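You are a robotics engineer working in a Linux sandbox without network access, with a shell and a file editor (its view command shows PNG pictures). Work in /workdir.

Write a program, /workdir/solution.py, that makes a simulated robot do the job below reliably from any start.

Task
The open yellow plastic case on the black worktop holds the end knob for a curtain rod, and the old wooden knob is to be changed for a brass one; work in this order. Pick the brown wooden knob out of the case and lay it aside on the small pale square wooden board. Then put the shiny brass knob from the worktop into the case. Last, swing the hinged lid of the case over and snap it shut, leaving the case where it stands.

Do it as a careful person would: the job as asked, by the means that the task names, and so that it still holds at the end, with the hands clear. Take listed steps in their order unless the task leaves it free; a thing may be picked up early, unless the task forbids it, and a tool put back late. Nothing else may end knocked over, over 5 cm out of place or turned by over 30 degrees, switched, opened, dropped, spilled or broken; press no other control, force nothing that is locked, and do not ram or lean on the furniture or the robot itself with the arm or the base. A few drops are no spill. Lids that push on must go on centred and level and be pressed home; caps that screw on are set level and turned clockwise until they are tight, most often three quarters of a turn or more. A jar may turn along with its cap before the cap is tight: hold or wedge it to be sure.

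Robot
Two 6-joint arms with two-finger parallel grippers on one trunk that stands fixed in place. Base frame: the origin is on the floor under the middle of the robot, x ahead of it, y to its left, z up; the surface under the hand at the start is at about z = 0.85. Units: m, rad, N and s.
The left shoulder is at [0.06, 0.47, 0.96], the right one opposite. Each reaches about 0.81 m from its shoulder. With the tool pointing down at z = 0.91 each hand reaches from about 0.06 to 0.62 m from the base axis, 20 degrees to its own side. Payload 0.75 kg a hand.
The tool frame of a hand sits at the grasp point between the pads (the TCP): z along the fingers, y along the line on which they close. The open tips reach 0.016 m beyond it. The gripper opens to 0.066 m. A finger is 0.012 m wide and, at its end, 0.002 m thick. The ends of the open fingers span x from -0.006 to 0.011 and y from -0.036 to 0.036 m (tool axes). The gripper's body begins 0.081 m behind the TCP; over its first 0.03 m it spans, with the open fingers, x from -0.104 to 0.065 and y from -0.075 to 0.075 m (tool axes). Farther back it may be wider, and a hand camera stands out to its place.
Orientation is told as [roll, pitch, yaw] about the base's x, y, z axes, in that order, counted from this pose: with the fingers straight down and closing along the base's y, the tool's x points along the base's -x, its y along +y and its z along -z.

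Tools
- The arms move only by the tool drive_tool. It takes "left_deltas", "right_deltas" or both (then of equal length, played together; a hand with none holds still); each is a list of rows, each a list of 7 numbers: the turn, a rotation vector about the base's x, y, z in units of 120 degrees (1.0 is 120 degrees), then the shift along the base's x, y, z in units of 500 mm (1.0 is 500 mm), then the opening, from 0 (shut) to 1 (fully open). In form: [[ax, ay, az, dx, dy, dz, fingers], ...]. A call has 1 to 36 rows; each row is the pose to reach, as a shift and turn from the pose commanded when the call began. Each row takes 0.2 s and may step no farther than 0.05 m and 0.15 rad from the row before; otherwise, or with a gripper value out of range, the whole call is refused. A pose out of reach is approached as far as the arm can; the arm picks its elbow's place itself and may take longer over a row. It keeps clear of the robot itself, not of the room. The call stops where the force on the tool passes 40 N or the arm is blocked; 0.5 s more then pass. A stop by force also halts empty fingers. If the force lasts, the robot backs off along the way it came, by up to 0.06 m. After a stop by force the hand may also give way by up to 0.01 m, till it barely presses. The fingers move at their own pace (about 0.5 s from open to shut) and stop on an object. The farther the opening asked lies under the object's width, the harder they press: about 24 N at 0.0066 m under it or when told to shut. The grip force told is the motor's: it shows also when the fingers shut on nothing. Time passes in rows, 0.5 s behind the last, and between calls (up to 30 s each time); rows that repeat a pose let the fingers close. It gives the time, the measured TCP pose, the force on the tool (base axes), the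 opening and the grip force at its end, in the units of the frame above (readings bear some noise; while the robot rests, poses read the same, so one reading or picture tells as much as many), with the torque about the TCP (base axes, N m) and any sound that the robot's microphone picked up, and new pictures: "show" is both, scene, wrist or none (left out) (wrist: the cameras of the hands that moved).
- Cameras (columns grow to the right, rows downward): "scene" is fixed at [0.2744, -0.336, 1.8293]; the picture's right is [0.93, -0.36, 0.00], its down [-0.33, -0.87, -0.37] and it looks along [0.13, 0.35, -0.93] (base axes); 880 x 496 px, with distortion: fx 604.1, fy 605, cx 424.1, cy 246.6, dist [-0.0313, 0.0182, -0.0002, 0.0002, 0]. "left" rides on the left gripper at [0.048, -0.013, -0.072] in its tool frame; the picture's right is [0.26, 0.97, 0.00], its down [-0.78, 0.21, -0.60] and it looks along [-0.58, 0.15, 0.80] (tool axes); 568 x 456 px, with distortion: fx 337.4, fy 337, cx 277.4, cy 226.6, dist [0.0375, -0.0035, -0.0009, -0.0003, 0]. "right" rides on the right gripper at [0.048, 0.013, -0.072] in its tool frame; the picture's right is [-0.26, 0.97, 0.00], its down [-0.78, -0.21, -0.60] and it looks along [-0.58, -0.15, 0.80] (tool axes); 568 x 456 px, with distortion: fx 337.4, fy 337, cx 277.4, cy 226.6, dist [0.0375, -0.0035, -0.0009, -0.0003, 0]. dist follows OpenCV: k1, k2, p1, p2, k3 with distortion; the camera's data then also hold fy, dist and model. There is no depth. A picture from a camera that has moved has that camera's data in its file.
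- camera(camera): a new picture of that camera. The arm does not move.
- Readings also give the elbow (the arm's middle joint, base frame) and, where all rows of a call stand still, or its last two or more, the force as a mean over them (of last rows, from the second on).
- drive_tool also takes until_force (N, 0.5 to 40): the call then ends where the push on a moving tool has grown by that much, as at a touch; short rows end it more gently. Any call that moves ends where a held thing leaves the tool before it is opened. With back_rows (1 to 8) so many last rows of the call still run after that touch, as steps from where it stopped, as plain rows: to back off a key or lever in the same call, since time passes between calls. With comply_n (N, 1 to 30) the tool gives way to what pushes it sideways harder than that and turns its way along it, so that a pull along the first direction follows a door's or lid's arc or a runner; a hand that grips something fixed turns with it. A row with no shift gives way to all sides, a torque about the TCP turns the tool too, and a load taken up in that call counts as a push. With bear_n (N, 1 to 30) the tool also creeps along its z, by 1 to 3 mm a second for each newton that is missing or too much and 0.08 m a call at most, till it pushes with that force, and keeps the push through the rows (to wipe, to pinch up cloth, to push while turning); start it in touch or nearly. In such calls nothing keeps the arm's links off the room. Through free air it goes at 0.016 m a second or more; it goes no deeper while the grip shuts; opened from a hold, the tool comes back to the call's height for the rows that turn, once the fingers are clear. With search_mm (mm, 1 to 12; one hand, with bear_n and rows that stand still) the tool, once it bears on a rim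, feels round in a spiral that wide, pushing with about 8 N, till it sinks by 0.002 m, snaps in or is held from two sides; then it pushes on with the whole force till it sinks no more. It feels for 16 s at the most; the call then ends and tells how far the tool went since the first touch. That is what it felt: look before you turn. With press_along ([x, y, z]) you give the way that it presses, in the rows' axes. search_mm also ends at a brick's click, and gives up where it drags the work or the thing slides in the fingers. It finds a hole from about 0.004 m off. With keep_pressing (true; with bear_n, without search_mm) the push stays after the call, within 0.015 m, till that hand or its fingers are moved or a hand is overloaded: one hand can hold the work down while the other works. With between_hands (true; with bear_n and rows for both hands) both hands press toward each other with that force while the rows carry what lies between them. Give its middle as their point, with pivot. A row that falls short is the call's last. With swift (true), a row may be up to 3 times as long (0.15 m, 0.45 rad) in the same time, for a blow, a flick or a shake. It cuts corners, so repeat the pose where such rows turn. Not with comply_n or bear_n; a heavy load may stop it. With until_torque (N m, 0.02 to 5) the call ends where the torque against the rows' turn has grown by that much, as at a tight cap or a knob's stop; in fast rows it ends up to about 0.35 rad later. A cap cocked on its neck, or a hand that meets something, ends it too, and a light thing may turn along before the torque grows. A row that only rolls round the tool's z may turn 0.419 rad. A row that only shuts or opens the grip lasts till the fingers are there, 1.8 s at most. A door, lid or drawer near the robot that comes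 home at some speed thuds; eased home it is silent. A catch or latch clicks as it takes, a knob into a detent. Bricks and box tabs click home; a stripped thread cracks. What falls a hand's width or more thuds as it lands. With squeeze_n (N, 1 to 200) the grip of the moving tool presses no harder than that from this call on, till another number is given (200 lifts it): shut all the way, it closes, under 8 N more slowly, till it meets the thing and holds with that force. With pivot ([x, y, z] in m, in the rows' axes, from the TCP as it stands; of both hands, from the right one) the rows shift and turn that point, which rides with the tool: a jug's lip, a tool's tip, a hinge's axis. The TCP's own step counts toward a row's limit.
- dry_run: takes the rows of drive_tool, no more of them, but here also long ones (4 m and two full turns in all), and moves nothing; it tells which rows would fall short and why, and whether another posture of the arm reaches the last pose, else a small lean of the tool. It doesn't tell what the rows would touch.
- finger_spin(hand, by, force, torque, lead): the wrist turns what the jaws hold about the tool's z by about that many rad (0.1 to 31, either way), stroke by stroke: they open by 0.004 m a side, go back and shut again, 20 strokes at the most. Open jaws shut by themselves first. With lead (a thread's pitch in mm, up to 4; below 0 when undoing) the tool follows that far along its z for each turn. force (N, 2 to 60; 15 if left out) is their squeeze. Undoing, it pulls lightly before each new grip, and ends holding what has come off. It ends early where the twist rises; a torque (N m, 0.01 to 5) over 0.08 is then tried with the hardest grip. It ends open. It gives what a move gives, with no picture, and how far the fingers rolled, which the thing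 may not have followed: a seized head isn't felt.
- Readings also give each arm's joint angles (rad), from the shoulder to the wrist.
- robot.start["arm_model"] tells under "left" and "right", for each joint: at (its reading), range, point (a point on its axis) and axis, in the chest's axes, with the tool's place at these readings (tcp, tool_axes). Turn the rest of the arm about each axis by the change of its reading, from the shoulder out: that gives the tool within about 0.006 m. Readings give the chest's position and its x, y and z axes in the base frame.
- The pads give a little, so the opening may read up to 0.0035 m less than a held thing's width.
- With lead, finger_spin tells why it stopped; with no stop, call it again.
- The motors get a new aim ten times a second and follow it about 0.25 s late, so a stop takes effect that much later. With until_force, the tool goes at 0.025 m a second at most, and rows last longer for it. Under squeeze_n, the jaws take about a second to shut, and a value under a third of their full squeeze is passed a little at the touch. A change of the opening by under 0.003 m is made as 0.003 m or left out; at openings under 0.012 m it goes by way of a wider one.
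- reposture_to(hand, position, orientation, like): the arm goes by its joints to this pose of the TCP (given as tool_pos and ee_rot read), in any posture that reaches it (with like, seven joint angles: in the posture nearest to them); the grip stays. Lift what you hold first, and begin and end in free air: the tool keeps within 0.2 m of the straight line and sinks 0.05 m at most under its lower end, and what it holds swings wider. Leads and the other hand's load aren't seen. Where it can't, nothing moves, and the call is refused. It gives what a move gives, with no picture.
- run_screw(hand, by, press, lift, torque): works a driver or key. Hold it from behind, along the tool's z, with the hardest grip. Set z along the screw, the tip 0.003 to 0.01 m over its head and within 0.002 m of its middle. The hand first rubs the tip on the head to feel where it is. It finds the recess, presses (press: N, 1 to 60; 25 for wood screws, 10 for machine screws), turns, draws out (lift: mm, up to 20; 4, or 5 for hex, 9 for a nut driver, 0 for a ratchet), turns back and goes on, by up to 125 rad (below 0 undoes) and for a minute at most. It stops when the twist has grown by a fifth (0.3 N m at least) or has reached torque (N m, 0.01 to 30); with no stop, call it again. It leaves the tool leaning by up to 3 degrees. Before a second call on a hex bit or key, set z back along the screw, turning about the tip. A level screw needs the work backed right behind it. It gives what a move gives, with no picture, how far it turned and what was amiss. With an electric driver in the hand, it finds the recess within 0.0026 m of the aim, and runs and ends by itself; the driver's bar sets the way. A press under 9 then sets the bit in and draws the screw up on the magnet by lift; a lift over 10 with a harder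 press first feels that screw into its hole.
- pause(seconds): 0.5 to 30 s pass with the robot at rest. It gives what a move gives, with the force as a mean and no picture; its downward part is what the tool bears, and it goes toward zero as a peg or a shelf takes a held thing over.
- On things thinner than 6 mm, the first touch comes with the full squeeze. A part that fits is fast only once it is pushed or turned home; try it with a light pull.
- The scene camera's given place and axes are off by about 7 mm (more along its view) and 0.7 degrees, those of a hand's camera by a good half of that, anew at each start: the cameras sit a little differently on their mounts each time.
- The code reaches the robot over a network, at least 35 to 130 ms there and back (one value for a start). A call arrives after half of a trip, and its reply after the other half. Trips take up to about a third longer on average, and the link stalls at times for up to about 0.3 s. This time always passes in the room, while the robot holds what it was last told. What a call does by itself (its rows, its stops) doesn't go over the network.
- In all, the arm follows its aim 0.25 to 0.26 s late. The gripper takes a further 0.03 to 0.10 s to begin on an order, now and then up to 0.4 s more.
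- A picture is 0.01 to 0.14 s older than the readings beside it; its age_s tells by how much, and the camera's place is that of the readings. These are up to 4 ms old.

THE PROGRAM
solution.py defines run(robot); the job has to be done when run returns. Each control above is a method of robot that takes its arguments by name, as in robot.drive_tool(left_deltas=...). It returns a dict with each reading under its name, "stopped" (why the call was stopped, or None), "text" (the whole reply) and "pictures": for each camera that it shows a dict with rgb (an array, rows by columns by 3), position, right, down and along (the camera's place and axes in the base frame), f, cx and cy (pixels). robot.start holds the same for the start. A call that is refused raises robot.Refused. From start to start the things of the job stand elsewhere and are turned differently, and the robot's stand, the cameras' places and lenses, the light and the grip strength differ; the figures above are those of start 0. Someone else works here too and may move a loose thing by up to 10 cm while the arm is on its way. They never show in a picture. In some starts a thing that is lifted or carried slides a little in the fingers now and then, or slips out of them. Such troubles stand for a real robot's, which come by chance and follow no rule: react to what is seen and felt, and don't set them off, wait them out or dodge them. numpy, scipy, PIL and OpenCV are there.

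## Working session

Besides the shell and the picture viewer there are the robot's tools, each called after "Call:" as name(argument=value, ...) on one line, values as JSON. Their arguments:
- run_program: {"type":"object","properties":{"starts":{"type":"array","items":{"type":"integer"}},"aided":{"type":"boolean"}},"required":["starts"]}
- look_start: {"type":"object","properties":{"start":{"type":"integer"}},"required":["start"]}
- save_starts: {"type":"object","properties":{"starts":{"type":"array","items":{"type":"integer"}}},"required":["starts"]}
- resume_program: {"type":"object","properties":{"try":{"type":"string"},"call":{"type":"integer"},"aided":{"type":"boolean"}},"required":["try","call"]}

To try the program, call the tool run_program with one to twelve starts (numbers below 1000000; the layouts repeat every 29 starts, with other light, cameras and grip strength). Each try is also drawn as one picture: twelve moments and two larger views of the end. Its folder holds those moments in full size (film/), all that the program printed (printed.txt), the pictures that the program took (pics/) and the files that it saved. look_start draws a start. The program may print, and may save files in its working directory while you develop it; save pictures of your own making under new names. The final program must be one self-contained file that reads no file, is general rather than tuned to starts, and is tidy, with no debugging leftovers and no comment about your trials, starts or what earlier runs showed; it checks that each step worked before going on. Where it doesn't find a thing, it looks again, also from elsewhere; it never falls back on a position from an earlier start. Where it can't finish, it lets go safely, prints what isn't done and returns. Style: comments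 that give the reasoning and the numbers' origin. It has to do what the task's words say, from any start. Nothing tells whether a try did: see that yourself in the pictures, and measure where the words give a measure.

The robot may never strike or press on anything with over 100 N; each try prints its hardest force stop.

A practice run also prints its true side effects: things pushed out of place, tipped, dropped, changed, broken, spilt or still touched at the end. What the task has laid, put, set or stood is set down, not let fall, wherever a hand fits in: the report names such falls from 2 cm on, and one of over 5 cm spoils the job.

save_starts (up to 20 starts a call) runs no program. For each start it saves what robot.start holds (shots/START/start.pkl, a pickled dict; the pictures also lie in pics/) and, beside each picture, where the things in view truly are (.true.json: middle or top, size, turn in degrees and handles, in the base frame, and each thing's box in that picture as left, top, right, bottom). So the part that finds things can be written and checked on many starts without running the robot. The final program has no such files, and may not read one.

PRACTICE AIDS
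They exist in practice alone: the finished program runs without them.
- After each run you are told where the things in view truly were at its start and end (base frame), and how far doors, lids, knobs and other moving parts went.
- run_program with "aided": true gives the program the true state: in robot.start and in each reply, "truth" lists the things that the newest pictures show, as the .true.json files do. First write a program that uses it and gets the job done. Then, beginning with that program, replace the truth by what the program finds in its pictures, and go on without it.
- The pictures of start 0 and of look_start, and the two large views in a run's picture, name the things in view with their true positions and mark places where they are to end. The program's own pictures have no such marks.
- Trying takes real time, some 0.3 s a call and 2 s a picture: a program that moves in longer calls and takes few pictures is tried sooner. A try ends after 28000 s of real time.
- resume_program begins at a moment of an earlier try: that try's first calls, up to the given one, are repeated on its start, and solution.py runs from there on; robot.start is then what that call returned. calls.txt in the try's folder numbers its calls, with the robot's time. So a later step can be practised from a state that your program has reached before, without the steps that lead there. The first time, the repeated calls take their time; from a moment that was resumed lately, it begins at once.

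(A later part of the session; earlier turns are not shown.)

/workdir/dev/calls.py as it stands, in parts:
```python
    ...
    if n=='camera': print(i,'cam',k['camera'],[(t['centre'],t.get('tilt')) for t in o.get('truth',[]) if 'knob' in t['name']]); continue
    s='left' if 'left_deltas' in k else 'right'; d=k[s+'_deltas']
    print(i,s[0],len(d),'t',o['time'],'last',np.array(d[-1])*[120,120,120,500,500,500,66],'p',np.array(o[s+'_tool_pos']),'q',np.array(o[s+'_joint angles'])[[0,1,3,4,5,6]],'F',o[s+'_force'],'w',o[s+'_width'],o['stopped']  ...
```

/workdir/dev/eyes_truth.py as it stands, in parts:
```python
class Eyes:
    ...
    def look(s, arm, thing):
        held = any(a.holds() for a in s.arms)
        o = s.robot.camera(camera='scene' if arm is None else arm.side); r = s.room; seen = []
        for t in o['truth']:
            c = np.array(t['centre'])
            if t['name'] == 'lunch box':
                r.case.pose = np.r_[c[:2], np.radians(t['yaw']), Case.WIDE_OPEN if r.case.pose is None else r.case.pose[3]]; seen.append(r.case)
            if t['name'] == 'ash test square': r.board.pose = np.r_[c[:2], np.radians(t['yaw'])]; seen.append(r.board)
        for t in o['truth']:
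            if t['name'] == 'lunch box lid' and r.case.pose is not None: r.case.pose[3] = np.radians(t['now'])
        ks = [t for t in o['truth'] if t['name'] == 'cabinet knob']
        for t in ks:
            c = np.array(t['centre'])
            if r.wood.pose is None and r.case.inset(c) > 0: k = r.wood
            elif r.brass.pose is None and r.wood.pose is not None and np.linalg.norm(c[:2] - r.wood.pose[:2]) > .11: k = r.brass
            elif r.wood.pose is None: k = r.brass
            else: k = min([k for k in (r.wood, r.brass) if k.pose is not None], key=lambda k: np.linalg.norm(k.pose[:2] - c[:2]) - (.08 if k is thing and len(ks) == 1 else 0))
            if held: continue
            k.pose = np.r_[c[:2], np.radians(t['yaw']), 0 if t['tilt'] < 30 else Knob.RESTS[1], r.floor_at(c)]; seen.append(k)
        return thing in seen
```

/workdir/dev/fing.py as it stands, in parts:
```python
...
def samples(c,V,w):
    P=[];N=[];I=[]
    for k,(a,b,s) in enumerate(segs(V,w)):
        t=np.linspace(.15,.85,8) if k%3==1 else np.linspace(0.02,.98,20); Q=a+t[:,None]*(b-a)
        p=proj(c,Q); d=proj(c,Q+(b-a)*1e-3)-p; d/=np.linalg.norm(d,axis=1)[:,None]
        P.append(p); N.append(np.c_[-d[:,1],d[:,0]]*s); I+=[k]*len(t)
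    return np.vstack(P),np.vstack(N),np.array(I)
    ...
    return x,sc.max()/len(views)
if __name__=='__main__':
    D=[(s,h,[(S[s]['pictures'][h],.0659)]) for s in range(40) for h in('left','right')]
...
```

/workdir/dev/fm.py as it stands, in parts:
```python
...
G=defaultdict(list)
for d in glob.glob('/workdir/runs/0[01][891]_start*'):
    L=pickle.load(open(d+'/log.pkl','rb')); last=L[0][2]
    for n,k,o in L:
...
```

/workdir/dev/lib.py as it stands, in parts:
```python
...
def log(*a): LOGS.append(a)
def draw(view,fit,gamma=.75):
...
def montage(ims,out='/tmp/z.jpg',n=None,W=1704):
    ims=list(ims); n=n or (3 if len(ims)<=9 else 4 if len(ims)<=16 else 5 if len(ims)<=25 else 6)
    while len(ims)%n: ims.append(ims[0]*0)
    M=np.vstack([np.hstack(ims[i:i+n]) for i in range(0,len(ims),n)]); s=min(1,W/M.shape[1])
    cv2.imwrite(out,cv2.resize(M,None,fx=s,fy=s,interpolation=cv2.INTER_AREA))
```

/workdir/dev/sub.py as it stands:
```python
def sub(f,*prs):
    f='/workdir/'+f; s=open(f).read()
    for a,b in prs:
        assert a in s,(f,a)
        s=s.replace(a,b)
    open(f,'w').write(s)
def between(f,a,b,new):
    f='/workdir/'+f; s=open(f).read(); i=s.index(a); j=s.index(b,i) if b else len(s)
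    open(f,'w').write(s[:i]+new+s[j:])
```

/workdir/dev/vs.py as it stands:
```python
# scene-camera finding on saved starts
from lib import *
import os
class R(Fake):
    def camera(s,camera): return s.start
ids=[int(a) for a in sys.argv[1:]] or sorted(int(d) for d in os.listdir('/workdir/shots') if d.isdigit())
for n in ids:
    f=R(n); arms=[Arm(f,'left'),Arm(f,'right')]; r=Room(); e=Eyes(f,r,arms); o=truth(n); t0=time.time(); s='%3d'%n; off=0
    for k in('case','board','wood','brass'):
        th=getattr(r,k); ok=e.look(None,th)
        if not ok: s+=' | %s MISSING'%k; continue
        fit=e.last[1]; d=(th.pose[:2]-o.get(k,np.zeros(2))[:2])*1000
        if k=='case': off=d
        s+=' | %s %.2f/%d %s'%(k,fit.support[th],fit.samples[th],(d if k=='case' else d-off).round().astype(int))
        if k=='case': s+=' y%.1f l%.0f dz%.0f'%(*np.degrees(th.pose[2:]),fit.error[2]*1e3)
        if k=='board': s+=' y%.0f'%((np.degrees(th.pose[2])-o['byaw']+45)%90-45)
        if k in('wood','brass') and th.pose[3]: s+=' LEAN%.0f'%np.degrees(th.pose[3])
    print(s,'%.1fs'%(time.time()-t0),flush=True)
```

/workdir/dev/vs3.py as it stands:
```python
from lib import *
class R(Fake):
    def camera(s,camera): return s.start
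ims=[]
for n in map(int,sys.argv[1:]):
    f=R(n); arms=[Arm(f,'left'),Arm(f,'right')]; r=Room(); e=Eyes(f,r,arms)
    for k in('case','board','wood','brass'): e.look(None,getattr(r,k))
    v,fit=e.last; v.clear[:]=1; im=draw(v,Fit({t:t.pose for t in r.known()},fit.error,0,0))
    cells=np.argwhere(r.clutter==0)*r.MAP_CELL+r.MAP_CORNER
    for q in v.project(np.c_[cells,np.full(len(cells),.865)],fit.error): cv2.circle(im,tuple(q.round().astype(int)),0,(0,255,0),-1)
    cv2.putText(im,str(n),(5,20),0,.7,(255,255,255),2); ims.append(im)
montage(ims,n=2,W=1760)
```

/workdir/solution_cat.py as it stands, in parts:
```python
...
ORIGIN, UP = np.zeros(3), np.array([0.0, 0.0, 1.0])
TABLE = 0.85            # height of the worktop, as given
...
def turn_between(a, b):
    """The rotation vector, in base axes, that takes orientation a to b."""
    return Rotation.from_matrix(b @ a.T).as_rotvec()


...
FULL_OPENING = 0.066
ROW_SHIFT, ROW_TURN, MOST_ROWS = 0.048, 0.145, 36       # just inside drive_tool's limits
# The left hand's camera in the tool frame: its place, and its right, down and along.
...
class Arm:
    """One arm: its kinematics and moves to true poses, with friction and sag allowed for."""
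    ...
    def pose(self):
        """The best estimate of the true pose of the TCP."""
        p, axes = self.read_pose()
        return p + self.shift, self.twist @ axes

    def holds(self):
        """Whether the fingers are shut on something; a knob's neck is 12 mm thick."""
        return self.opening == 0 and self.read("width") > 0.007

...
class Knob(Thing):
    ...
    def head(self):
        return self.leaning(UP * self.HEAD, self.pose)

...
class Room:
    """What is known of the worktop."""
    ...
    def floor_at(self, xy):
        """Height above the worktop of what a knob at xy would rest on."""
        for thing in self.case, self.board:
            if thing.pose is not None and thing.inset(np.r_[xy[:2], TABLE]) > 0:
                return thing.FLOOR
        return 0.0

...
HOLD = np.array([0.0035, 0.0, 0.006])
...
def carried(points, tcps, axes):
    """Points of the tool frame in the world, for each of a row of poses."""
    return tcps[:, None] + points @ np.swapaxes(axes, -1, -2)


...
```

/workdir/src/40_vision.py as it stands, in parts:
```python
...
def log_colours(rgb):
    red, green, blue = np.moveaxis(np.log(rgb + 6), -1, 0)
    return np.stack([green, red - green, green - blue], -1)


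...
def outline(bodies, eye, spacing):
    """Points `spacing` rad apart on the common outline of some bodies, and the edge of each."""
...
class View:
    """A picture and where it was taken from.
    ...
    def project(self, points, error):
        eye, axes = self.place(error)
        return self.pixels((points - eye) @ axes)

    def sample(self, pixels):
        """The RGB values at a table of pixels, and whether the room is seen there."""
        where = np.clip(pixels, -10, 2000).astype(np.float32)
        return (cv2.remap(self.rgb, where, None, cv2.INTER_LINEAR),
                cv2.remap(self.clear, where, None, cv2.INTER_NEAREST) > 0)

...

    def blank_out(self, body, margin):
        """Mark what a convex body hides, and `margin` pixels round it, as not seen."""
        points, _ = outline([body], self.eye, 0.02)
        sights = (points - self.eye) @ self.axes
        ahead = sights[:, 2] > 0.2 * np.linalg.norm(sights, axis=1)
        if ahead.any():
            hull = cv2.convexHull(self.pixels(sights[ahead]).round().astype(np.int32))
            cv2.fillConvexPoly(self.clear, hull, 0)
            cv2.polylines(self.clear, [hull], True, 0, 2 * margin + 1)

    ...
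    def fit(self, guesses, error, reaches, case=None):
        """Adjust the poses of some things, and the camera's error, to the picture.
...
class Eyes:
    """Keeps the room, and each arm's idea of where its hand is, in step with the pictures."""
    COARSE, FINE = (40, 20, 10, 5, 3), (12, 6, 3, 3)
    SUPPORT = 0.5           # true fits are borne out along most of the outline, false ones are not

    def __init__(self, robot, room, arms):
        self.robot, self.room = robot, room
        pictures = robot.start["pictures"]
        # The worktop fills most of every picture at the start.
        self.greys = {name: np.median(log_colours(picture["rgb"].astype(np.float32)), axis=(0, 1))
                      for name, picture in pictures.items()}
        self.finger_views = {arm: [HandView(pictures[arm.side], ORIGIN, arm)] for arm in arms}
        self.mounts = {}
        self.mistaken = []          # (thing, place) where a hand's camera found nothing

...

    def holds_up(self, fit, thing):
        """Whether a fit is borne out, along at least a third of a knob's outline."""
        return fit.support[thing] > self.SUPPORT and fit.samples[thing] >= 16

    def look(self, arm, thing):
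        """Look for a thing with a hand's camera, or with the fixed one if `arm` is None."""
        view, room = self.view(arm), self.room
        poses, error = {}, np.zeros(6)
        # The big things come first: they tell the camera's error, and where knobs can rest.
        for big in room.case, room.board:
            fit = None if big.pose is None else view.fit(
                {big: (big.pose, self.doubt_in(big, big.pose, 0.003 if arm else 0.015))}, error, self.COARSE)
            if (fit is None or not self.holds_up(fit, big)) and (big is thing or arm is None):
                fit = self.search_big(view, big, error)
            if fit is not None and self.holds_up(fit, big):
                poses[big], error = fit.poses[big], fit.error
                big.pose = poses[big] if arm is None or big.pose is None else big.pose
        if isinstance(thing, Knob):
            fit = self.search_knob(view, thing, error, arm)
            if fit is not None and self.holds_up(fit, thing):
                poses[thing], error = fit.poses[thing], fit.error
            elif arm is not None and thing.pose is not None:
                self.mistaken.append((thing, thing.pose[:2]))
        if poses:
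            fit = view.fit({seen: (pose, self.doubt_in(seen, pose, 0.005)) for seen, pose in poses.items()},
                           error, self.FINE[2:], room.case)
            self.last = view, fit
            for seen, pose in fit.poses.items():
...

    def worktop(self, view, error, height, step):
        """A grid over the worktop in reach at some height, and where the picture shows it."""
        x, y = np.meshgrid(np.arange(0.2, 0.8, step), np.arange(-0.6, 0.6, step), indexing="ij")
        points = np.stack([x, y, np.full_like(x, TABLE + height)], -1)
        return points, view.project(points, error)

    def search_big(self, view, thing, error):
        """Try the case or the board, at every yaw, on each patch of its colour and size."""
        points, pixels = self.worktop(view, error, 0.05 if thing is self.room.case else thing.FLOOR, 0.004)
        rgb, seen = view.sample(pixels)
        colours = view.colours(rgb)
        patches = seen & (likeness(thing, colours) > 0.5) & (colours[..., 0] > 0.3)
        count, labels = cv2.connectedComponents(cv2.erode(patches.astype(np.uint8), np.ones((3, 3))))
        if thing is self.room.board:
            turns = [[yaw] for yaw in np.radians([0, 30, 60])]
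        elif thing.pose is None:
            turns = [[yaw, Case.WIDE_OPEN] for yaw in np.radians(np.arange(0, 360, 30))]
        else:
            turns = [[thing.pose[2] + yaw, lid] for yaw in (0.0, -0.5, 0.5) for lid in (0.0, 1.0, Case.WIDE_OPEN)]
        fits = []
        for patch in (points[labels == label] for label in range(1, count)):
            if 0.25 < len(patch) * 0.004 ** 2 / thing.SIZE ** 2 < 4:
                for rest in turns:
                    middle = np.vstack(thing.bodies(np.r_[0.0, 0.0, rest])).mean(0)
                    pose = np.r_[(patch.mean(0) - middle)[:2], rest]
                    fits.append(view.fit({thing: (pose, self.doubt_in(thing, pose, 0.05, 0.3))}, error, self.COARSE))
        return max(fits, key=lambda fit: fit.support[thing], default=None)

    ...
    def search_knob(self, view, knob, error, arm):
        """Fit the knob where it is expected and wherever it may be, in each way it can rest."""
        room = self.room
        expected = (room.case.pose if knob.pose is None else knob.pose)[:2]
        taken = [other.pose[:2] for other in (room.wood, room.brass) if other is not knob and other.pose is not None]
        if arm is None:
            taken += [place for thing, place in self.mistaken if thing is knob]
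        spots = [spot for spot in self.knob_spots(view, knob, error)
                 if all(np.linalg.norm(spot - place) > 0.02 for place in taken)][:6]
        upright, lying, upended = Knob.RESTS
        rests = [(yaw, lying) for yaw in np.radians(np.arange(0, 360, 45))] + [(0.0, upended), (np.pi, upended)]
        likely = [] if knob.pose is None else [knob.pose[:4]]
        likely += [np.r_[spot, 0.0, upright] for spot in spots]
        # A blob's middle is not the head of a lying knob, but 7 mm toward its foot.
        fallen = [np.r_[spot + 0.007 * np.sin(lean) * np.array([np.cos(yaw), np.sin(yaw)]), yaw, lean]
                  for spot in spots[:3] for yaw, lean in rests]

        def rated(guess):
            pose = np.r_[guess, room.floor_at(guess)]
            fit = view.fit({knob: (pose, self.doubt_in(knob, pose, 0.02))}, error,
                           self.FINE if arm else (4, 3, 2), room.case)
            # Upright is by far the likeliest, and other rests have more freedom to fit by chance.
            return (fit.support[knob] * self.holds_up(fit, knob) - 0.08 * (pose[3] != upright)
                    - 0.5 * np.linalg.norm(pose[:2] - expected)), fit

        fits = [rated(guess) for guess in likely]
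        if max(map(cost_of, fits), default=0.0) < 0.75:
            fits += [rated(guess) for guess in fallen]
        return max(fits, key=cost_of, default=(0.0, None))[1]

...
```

View /tmp/z.jpg

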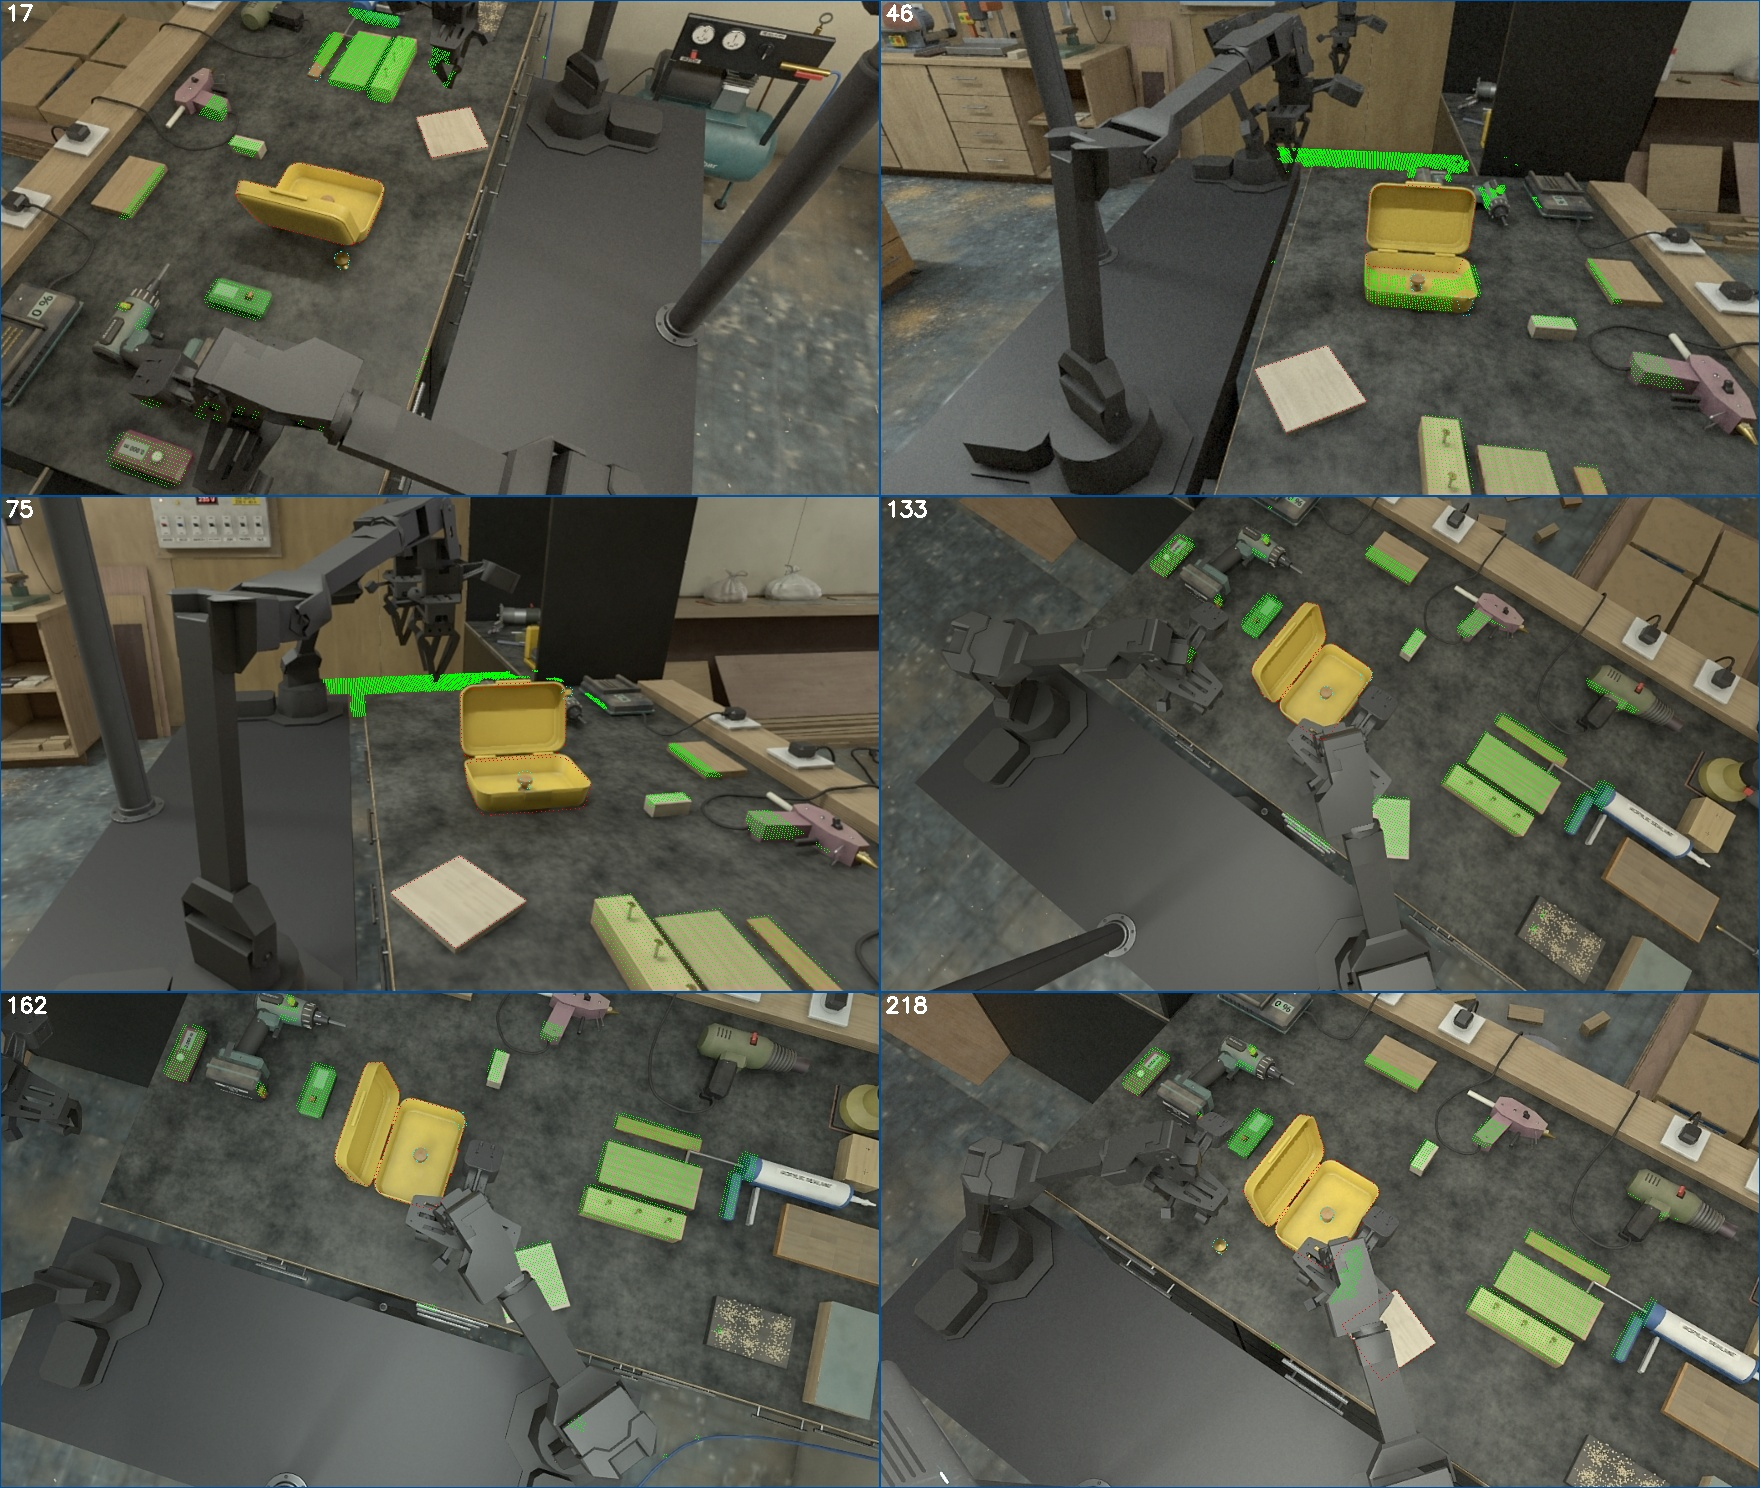

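```bash
cd /workdir/dev; python3 - <<'E'
from sub import *
sub('src/40_vision.py',
('''        # The worktop fills most of every picture at the start.
        self.greys = {name: np.median(log_colours(picture["rgb"].astype(np.float32)), axis=(0, 1))
                      for name, picture in pictures.items()}
''','''        self.greys = {name: View(picture, ORIGIN).worktop_colour() for name, picture in pictures.items()}
'''),
('''    def blank_out(''','''    def worktop(self, error, height, step):
        """A grid over the worktop in reach at some height, and where the picture shows it."""
        x, y = np.meshgrid(np.arange(0.2, 0.8, step), np.arange(-0.6, 0.6, step), indexing="ij")
        points = np.stack([x, y, np.full_like(x, TABLE + height)], -1)
        return points, self.project(points, error)

    def worktop_colour(self):
        """Most of the worktop is bare, so its colour is that of the least colourful half."""
        rgb, seen = self.sample(self.worktop(np.zeros(6), 0.0, 0.01)[1])
        colours = log_colours(rgb[seen])
        hues = colours[:, 1:].sum(1)
        return np.median(colours[hues < np.percentile(hues, 75)], axis=0)

    def blank_out('''),
('self.worktop(view, error,','view.worktop(error,'),
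('return max(fits, key=lambda fit: fit.support[thing], default=None)','return max(fits, key=lambda fit: fit.support[thing] ** 2 * fit.samples[thing], default=None)'),
('''                 if all(np.linalg.norm(spot - place) > 0.02 for place in taken)][:6]''','''                 if all(np.linalg.norm(spot - place) > 0.02 for place in taken)][:6]'''),
)
between('src/40_vision.py','    def worktop(self, view','    def search_big','')
between('src/40_vision.py','    def holds_up(','    def look(','''    def holds_up(self, fit, thing, arm):
        """Whether a fit is borne out. To the fixed camera a knob is a mere 20 pixels wide, and
        other specks fit by chance along up to 0.7 of its outline."""
        needed = 0.72 if arm is None and isinstance(thing, Knob) else 0.5
        return fit is not None and fit.support[thing] > needed and fit.samples[thing] >= 18

''')
sub('src/40_vision.py',
("    SUPPORT = 0.5           # true fits are borne out along most of the outline, false ones are not\n",""),
("if (fit is None or not self.holds_up(fit, big)) and","if not self.holds_up(fit, big, arm) and"),
("if fit is not None and self.holds_up(fit, big):","if self.holds_up(fit, big, arm):"),
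("if fit is not None and self.holds_up(fit, thing):","if self.holds_up(fit, thing, arm):"),
("self.holds_up(fit, knob)","self.holds_up(fit, knob, arm)"),
("        poses, error = {}, np.zeros(6)\n","        poses, error = {}, np.zeros(6)\n        self.last = view, None\n"))
sub('dev/vs3.py',("v,fit=e.last; v.clear[:]=1;","e.look(None,r.case); v,fit=e.last; v.clear[:]=1;"))
E
cat > vsum.py <<'E'
import re,numpy as np
S={k:[] for k in('case','board','wood','brass')}
for l in open('/tmp/vs.txt'):
    bad='LEAN' in l or 'case MISS' in l or 'wood MISS' in l
    for k,s,n,a,b in re.findall(r'(\w+) (\d\.\d+)/(\d+) \[ *(-?\d+) +(-?\d+)\]',l):
        S[k].append(float(s)); bad|=max(abs(int(a)),abs(int(b)))>(30 if k=='case' else 7)
    if bad: print(l,end='')
print('missing',{k:[int(l[:3]) for l in open('/tmp/vs.txt') if k+' MISS' in l] for k in S})
for k in S: print(k,len(S[k]),np.percentile(S[k],[0,5,25,50,100]))
E
cat > rp.py <<'E'
# replay the pictures of a run through Eyes
from lib import *
def replay(d,show=None,verbose=True):
    L=pickle.load(open(d+'/log.pkl','rb'))
    class R:
        start=L[0][2]
        def camera(s,camera): return s.now
    f=R(); arms={s:Arm(f,s) for s in('left','right')}; r=Room(); e=Eyes(f,r,list(arms.values())); ims=[]; carried=None; out=[]
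    T={}
    for i,(n,k,o) in enumerate(L):
        if n=='drive_tool':
            s='left' if 'left_deltas' in k else 'right'; a=arms[s]; was=a.holds(); a.reading=o; a.opening=k[s+'_deltas'][-1][-1]*FULL_OPENING
            if a.holds() and not was: carried=min([q for q in(r.wood,r.brass) if q.pose is not None],key=lambda q:np.linalg.norm(q.head()-a.pose()[0]))
            if was and not a.holds():
                p,ax=a.pose(); h=p+ax@HOLD; carried.pose[[0,1,4]]=*h[:2],r.floor_at(h)
        if n!='camera': continue
        f.now=o; cam=k['camera']; tr=o.get('truth',[]); t0=time.time()
        for t in tr:
            if t['name'] in('lunch box','ash test square','lunch box lid'): T[t['name']]=t
        knobs=[np.array(t['centre']) for t in tr if t['name']=='cabinet knob']
        if cam=='scene':
            seen={th.name[:4]:e.look(None,th) for th in(r.case,r.board,r.wood,r.brass)}; e.look(None,r.case)
            s='%3d scene %s lid %.1f/%.1f'%(i,''.join(k[0] if v else '-' for k,v in seen.items()),np.degrees(r.case.pose[3]),T['lunch box lid']['now'])
            off=r.case.pose[:2]-T['lunch box']['centre'][:2]
            for q in(r.wood,r.brass):
                if seen[q.name[:4]] and knobs: s+=' %s %.0fmm lean %.0f'%(q.name[:4],min(np.linalg.norm(q.pose[:2]-off-c[:2]) for c in knobs)*1e3,np.degrees(q.pose[3]))
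        else:
            a=arms[cam]; p,ax=a.pose()
            if a.holds(): th=min((r.case,r.board),key=lambda t:np.linalg.norm(t.pose[:2]-p[:2]))
            elif a.opening==0: th=r.case
            else:
                aim=p+ax[:,2]*.06; c=min(knobs,key=lambda c:np.linalg.norm(c-aim)) if knobs else aim
                th=r.wood if r.wood.pose is None or np.linalg.norm(r.wood.pose[:2]-c[:2])<(.16 if r.brass.pose is None else np.linalg.norm(r.brass.pose[:2]-c[:2])) and not (r.brass.pose is None and c[2]<.866 and c[1]>0) else r.brass
            ok=e.look(a,th); fit=e.last[1]
            s='%3d %s %s %s %s'%(i,cam[0],th.name[:6],'ok ' if ok else 'NO ',' '.join('%s %.2f/%d'%(t.name[:2],fit.support[t],fit.samples[t]) for t in fit.poses) if fit else '')
            s+=' sh %s tw %s'%((a.shift*1e3).round().astype(int),np.degrees(turn_between(np.eye(3),a.twist)).round(1))
            if isinstance(th,Knob) and ok:
                off=r.case.pose[:2]-T['lunch box']['centre'][:2]; p,ax=a.pose()
                s+=' k-err %s miss %s%s'%(((th.head()[:2]-off-c[:2])*1e3).round().astype(int),((ax.T@(th.head()-p)-HOLD)*1e3).round(1),' lean %.0f yaw %.0f'%tuple(np.degrees(th.pose[[3,2]])) if th.pose[3] else '')
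            if a.holds() and knobs:
                p,ax=a.pose(); h=p+ax@HOLD; c=min(knobs,key=lambda c:np.linalg.norm(c-h)); s+=' z-err %.0f'%((h[2]-.007-c[2])*1e3)
            if show is None or i in show:
                im=draw(*e.last); cv2.putText(im,'%d %s'%(i,'ok' if ok else 'NO'),(5,440),0,1,(0,255,0),2); ims.append(im)
        s+=' %.1fs'%(time.time()-t0); out.append(s)
        if verbose: print(s,flush=True)
    return e,arms,ims,out
if __name__=='__main__':
    e,arms,ims,_=replay('/workdir/runs/'+sys.argv[1],[int(a) for a in sys.argv[2:]] or None)
    print({a.side:(m*1e3).round(1) for a,m in e.mounts.items()}); montage(ims)
E
python3 vs.py > /tmp/vs.txt & python3 rp.py 011_start28; wait; python3 vsum.py
```

```text
  3 scene ypwb lid 104.8/105.0 wood 1mm lean 0 bras 429mm lean 0 0.9s
  4 scene ypwb lid 104.9/105.0 wood 0mm lean 0 bras 430mm lean 0 0.4s
  5 scene ypwb lid 104.9/105.0 wood 1mm lean 0 bras 431mm lean 0 0.4s
  8 r wooden ok  ye 0.79/145 wo 0.94/81 sh [-1 -1  6] tw [2.  0.6 0.4] k-err [ 0 -1] miss [  1.4  -0.5 109.5] 0.4s
 10 r wooden ok  ye 0.89/120 wo 0.91/60 sh [-1 -2  4] tw [2.3 1.1 0.9] k-err [1 1] miss [ 17.1 -51.2  56.3] 0.4s
 12 r wooden ok  ye 0.87/143 wo 0.91/61 sh [-1 -3  6] tw [2.2 0.9 0.7] k-err [1 1] miss [ 15.6 -51.9 109.7] 0.5s
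 16 l wooden ok  ye 0.75/61 wo 0.94/80 sh [ 0  1 -5] tw [-3.3  3.7  0.8] k-err [ 5 -4] miss [-13.8  -3.3 108. ] 0.3s
 18 l wooden ok  ye 0.87/38 wo 0.91/79 sh [ 0  1 -3] tw [-4.8  4.4  2.1] k-err [ 6 -3] miss [-7.2 -6.  52.4] 0.5s
 20 l wooden ok  ye 0.52/20 wo 0.77/73 sh [ 0  1 -3] tw [-5.6  4.9  2.1] k-err [ 5 -3] miss [-5.7 -5.2 16.8] 0.6s
 22 l wooden ok  wo 0.74/72 sh [ 0  1 -3] tw [-6.2  5.6  2.2] k-err [ 7 -4] miss [-3.8 -4.7 -0.5] 1.0s
 28 l pale b ok  pa 0.99/39 sh [4 3 2] tw [-5.2  4.8  2.8] z-err -5 0.0s
 30 l pale b ok  pa 0.99/45 sh [2 2 5] tw [-4.5  4.8  3. ] z-err -3 0.0s
 36 l wooden ok  pa 1.00/27 wo 0.85/58 sh [2 1 4] tw [-4.   4.7  3. ] k-err [-1  7] miss [-21.5 -48.9 240.8] lean 78 yaw 172 0.7s
 40 r wooden ok  ye 0.94/25 pa 0.55/43 wo 0.94/79 sh [ 0 -3  1] tw [2.9 1.  0.6] k-err [-1  0] miss [  6.3   1.6 100.7] lean 75 yaw 162 0.7s
 42 r wooden ok  ye 0.95/21 pa 0.91/36 wo 0.91/79 sh [ 0 -2 -1] tw [3.1 1.3 0.2] k-err [-2 -1] miss [ 3.6  2.7 56.5] lean 75 yaw 162 0.2s
 44 r wooden ok  pa 1.00/24 wo 0.89/80 sh [ 0 -2 -1] tw [3.3 1.5 0. ] k-err [-2 -1] miss [ 2.7  5.7 18.9] lean 75 yaw 162 0.2s
 46 r wooden ok  pa 0.98/25 wo 0.84/82 sh [ 0 -2 -1] tw [3.4 1.7 0.2] k-err [-2  0] miss [ 1.4  6.5 -2.6] lean 76 yaw 163 0.2s
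 50 r pale b ok  pa 1.00/48 sh [-2 -4  2] tw [3.1 2.1 0.3] z-err -6 0.0s
 52 r pale b ok  pa 1.00/56 sh [-2 -3  2] tw [2.8 1.9 0.1] z-err -7 0.0s
 61 r wooden ok  ye 0.83/89 pa 0.98/66 wo 0.88/79 sh [-3 -2  2] tw [2.3 1.9 0.3] k-err [-3  1] miss [  1.9   2.5 103.1] lean 75 yaw 159 0.1s
 64 scene ypwb lid 105.0/105.0 wood 0mm lean 75 bras 430mm lean 0 0.4s
 67 l wooden ok  ye 0.40/93 pa 0.75/19 wo 0.72/22 sh [7 4 2] tw [-1.7  4.7  6.5] k-err [  75 -733] miss [-289.3 -412.3  657.5] lean 78 yaw 43 0.7s
 69 l brass  ok  ye 0.52/75 br 0.61/77 sh [6 7 0] tw [-1.   4.4  6.7] k-err [-1 -4] miss [ -4.9 -23.3  59.3] 0.8s
 71 l brass  ok  ye 0.58/101 br 0.55/76 sh [ 3 10  1] tw [-1.4  4.6  6.9] k-err [  6 -12] miss [-10.2 -18.   37. ] 0.8s
 73 l brass  ok  ye 0.66/95 br 0.58/73 sh [ 2 12 -1] tw [-2.1  4.2  7.4] k-err [ 3 -8] miss [ -8.7 -18.8  17.8] 0.8s
 79 l yellow ok  ye 0.80/29 pa 0.92/46 sh [4 9 2] tw [-1.3  2.6  7.6] z-err 0 0.0s
 81 l yellow ok  ye 0.80/33 pa 0.90/42 sh [5 7 3] tw [-0.6  2.6  7.6] z-err 3 0.0s
 89 l brass  ok  ye 0.70/100 pa 0.17/47 br 0.84/80 sh [4 7 4] tw [-0.6  1.7  7.3] k-err [-4  5] miss [  8.6  -8.9 116.3] 0.2s
 93 l brass  ok  ye 0.05/22 br 0.85/73 sh [ 3  5 -3] tw [-1.8  2.9  7.1] k-err [17 21] miss [-18.2   1.5 116.6] 0.2s
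 95 l brass  ok  br 0.87/78 sh [ 3  5 -4] tw [-3.8  3.9  7.2] k-err [12 11] miss [-13.3  -1.2  54.3] 0.1s
 97 l brass  ok  br 0.79/82 sh [ 3  6 -5] tw [-4.9  4.4  7.1] k-err [11  8] miss [-10.   -4.3  17.6] 0.1s
 99 l brass  ok  br 0.90/81 sh [ 3  6 -5] tw [-5.4  3.8  7.1] k-err [11  7] miss [-6.1 -4.1 -1.9] 0.1s
106 l brass  ok  ye 0.35/24 br 0.94/73 sh [ 1  5 -4] tw [-6.2  5.2  6. ] k-err [5 6] miss [ 5.9  9.2 84.2] 0.2s
108 l brass  ok  ye 0.48/29 br 0.93/76 sh [ 0  4 -1] tw [-5.8  5.8  5.5] k-err [4 5] miss [-18.8   1.6 111.3] 0.2s
110 l brass  ok  br 0.93/77 sh [ 0  5 -2] tw [-5.8  6.5  5.6] k-err [3 4] miss [-14.7  -1.1  53.6] 0.2s
112 l brass  ok  br 0.83/78 sh [ 0  4 -3] tw [-5.9  6.4  5.5] k-err [5 3] miss [-9.8 -4.  18.7] 0.1s
114 l brass  ok  br 0.87/84 sh [ 0  5 -5] tw [-5.3  4.4  5.4] k-err [4 2] miss [-9.1 -4.6 -1.4] 0.1s
121 l yellow ok  ye 0.93/44 sh [ 0  2 -2] tw [-5.8  2.6  3.4] z-err -4 0.0s
123 l yellow ok  ye 0.99/29 sh [ 0  2 -2] tw [-5.7  2.5  3.4] z-err -5 0.1s
132 l brass  ok  ye 0.81/96 br 0.67/75 sh [ 0  1 -4] tw [-5.8  2.2  2.7] k-err [-1  2] miss [-17.9  15.  105.1] 0.7s
135 scene ypwb lid 104.9/105.0 wood 6mm lean 0 bras 441mm lean 167 1.0s
137 l yellow ok  ye 0.58/60 pa 0.59/39 sh [ 2 -1  0] tw [-5.3  1.3  4.5] 0.0s
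142 scene ypwb lid 4.0/2.6 wood 5mm lean 0 bras 440mm lean 167 0.5s
144 l yellow ok  ye 0.89/32 sh [2 0 0] tw [-5.4  1.2  4.8] 0.0s
155 scene ypwb lid 2.2/-0.0 wood 6mm lean 0 bras 440mm lean 0 0.4s
156 scene ypwb lid 1.8/-0.0 wood 6mm lean 0 bras 439mm lean 0 0.4s
{'right': array([4.7, 1.7, 0.2]), 'left': array([ 1.3, -1.3, -4.3])}
  0 | case 0.72/149 [-4  7] y-0.6 l105 dz1 | board 0.98/79 [-2  0] y-0 | wood 0.77/28 [-77 247] | brass MISSING 1.2s
 17 | case 0.96/85 [5 5] y0.4 l105 dz-5 | board 0.99/68 [ 2 -2] y0 | wood 0.54/24 [ 193 -375] | brass 0.95/26 [ 0 -2] 0.9s
 28 | case 0.79/147 [-7  3] y1.2 l105 dz1 | board 0.78/79 [ 6 -1] y1 | wood 0.94/22 [0 0] | brass 0.76/19 [332 273] LEAN167 0.9s
 37 | case 0.85/147 [-1 -7] y0.1 l105 dz5 | board 0.96/77 [2 1] y1 | wood 0.81/30 [-1  0] | brass 0.82/27 [-3  4] LEAN167 0.9s
 46 | case 0.69/145 [ 6 -8] y-0.4 l103 dz-2 | board 1.00/70 [-2  6] y-1 | wood 0.91/29 [ 2 11] | brass 0.77/17 [ 414 -108] LEAN79 0.9s
 72 | case 0.87/148 [-5 -9] y0.3 l105 dz-1 | board 0.99/78 [ 3 -1] y1 | wood 0.84/31 [-1  0] | brass 0.76/17 [0 0] LEAN167 1.0s
 75 | case 0.67/156 [-4 -8] y0.2 l104 dz-7 | board 0.99/67 [-1  0] y-0 | wood 0.66/31 [ 7 21] | brass 0.61/19 [385 410] LEAN79 1.2s
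 86 | case 0.72/148 [-9  4] y-0.7 l104 dz2 | board 1.00/79 [-1 -1] y-1 | wood 0.94/19 [ 0 -2] | brass 0.37/17 [   9 -164] 0.9s
104 | case 0.65/155 [-13  17] y0.6 l104 dz-1 | board 0.99/68 [ 2 -3] y1 | wood 0.76/28 [ 5 12] | brass 0.60/16 [ -18 -165] 1.0s
115 | case 0.69/145 [-2 21] y360.0 l105 dz-8 | board 0.98/71 [1 1] y-0 | wood 0.89/28 [ 3 13] | brass 0.73/17 [ 169 -165] LEAN79 1.0s
133 | case 0.69/149 [-7  7] y-0.2 l104 dz5 | board MISSING | wood 0.97/20 [0 0] | brass 0.47/15 [ 172 -170] LEAN167 1.1s
144 | case 0.75/147 [2 4] y360.0 l104 dz-1 | board 0.99/80 [1 0] y-0 | wood 0.94/22 [ 1 -1] | brass 0.76/19 [342 277] LEAN167 1.0s
173 | case 0.67/156 [-2  3] y0.9 l103 dz-1 | board 1.00/66 [2 3] y-0 | wood 0.71/29 [ 4 19] | brass 0.48/19 [   2 -147] LEAN78 1.0s
202 | case 0.80/148 [ 4 -4] y0.3 l105 dz-8 | board MISSING | wood 0.93/30 [-2  6] | brass 0.66/22 [ 172 -163] LEAN79 1.0s
missing {'case': [], 'board': [35, 133, 162, 202], 'wood': [], 'brass': [0, 15, 57, 162, 213]}
case 80 [0.65  0.689 0.75  0.81  0.96 ]
board 76 [0.5    0.77   0.9575 0.98   1.    ]
wood 80 [0.54  0.759 0.81  0.87  0.98 ]
brass 75 [0.37  0.607 0.815 0.86  0.97 ]
```

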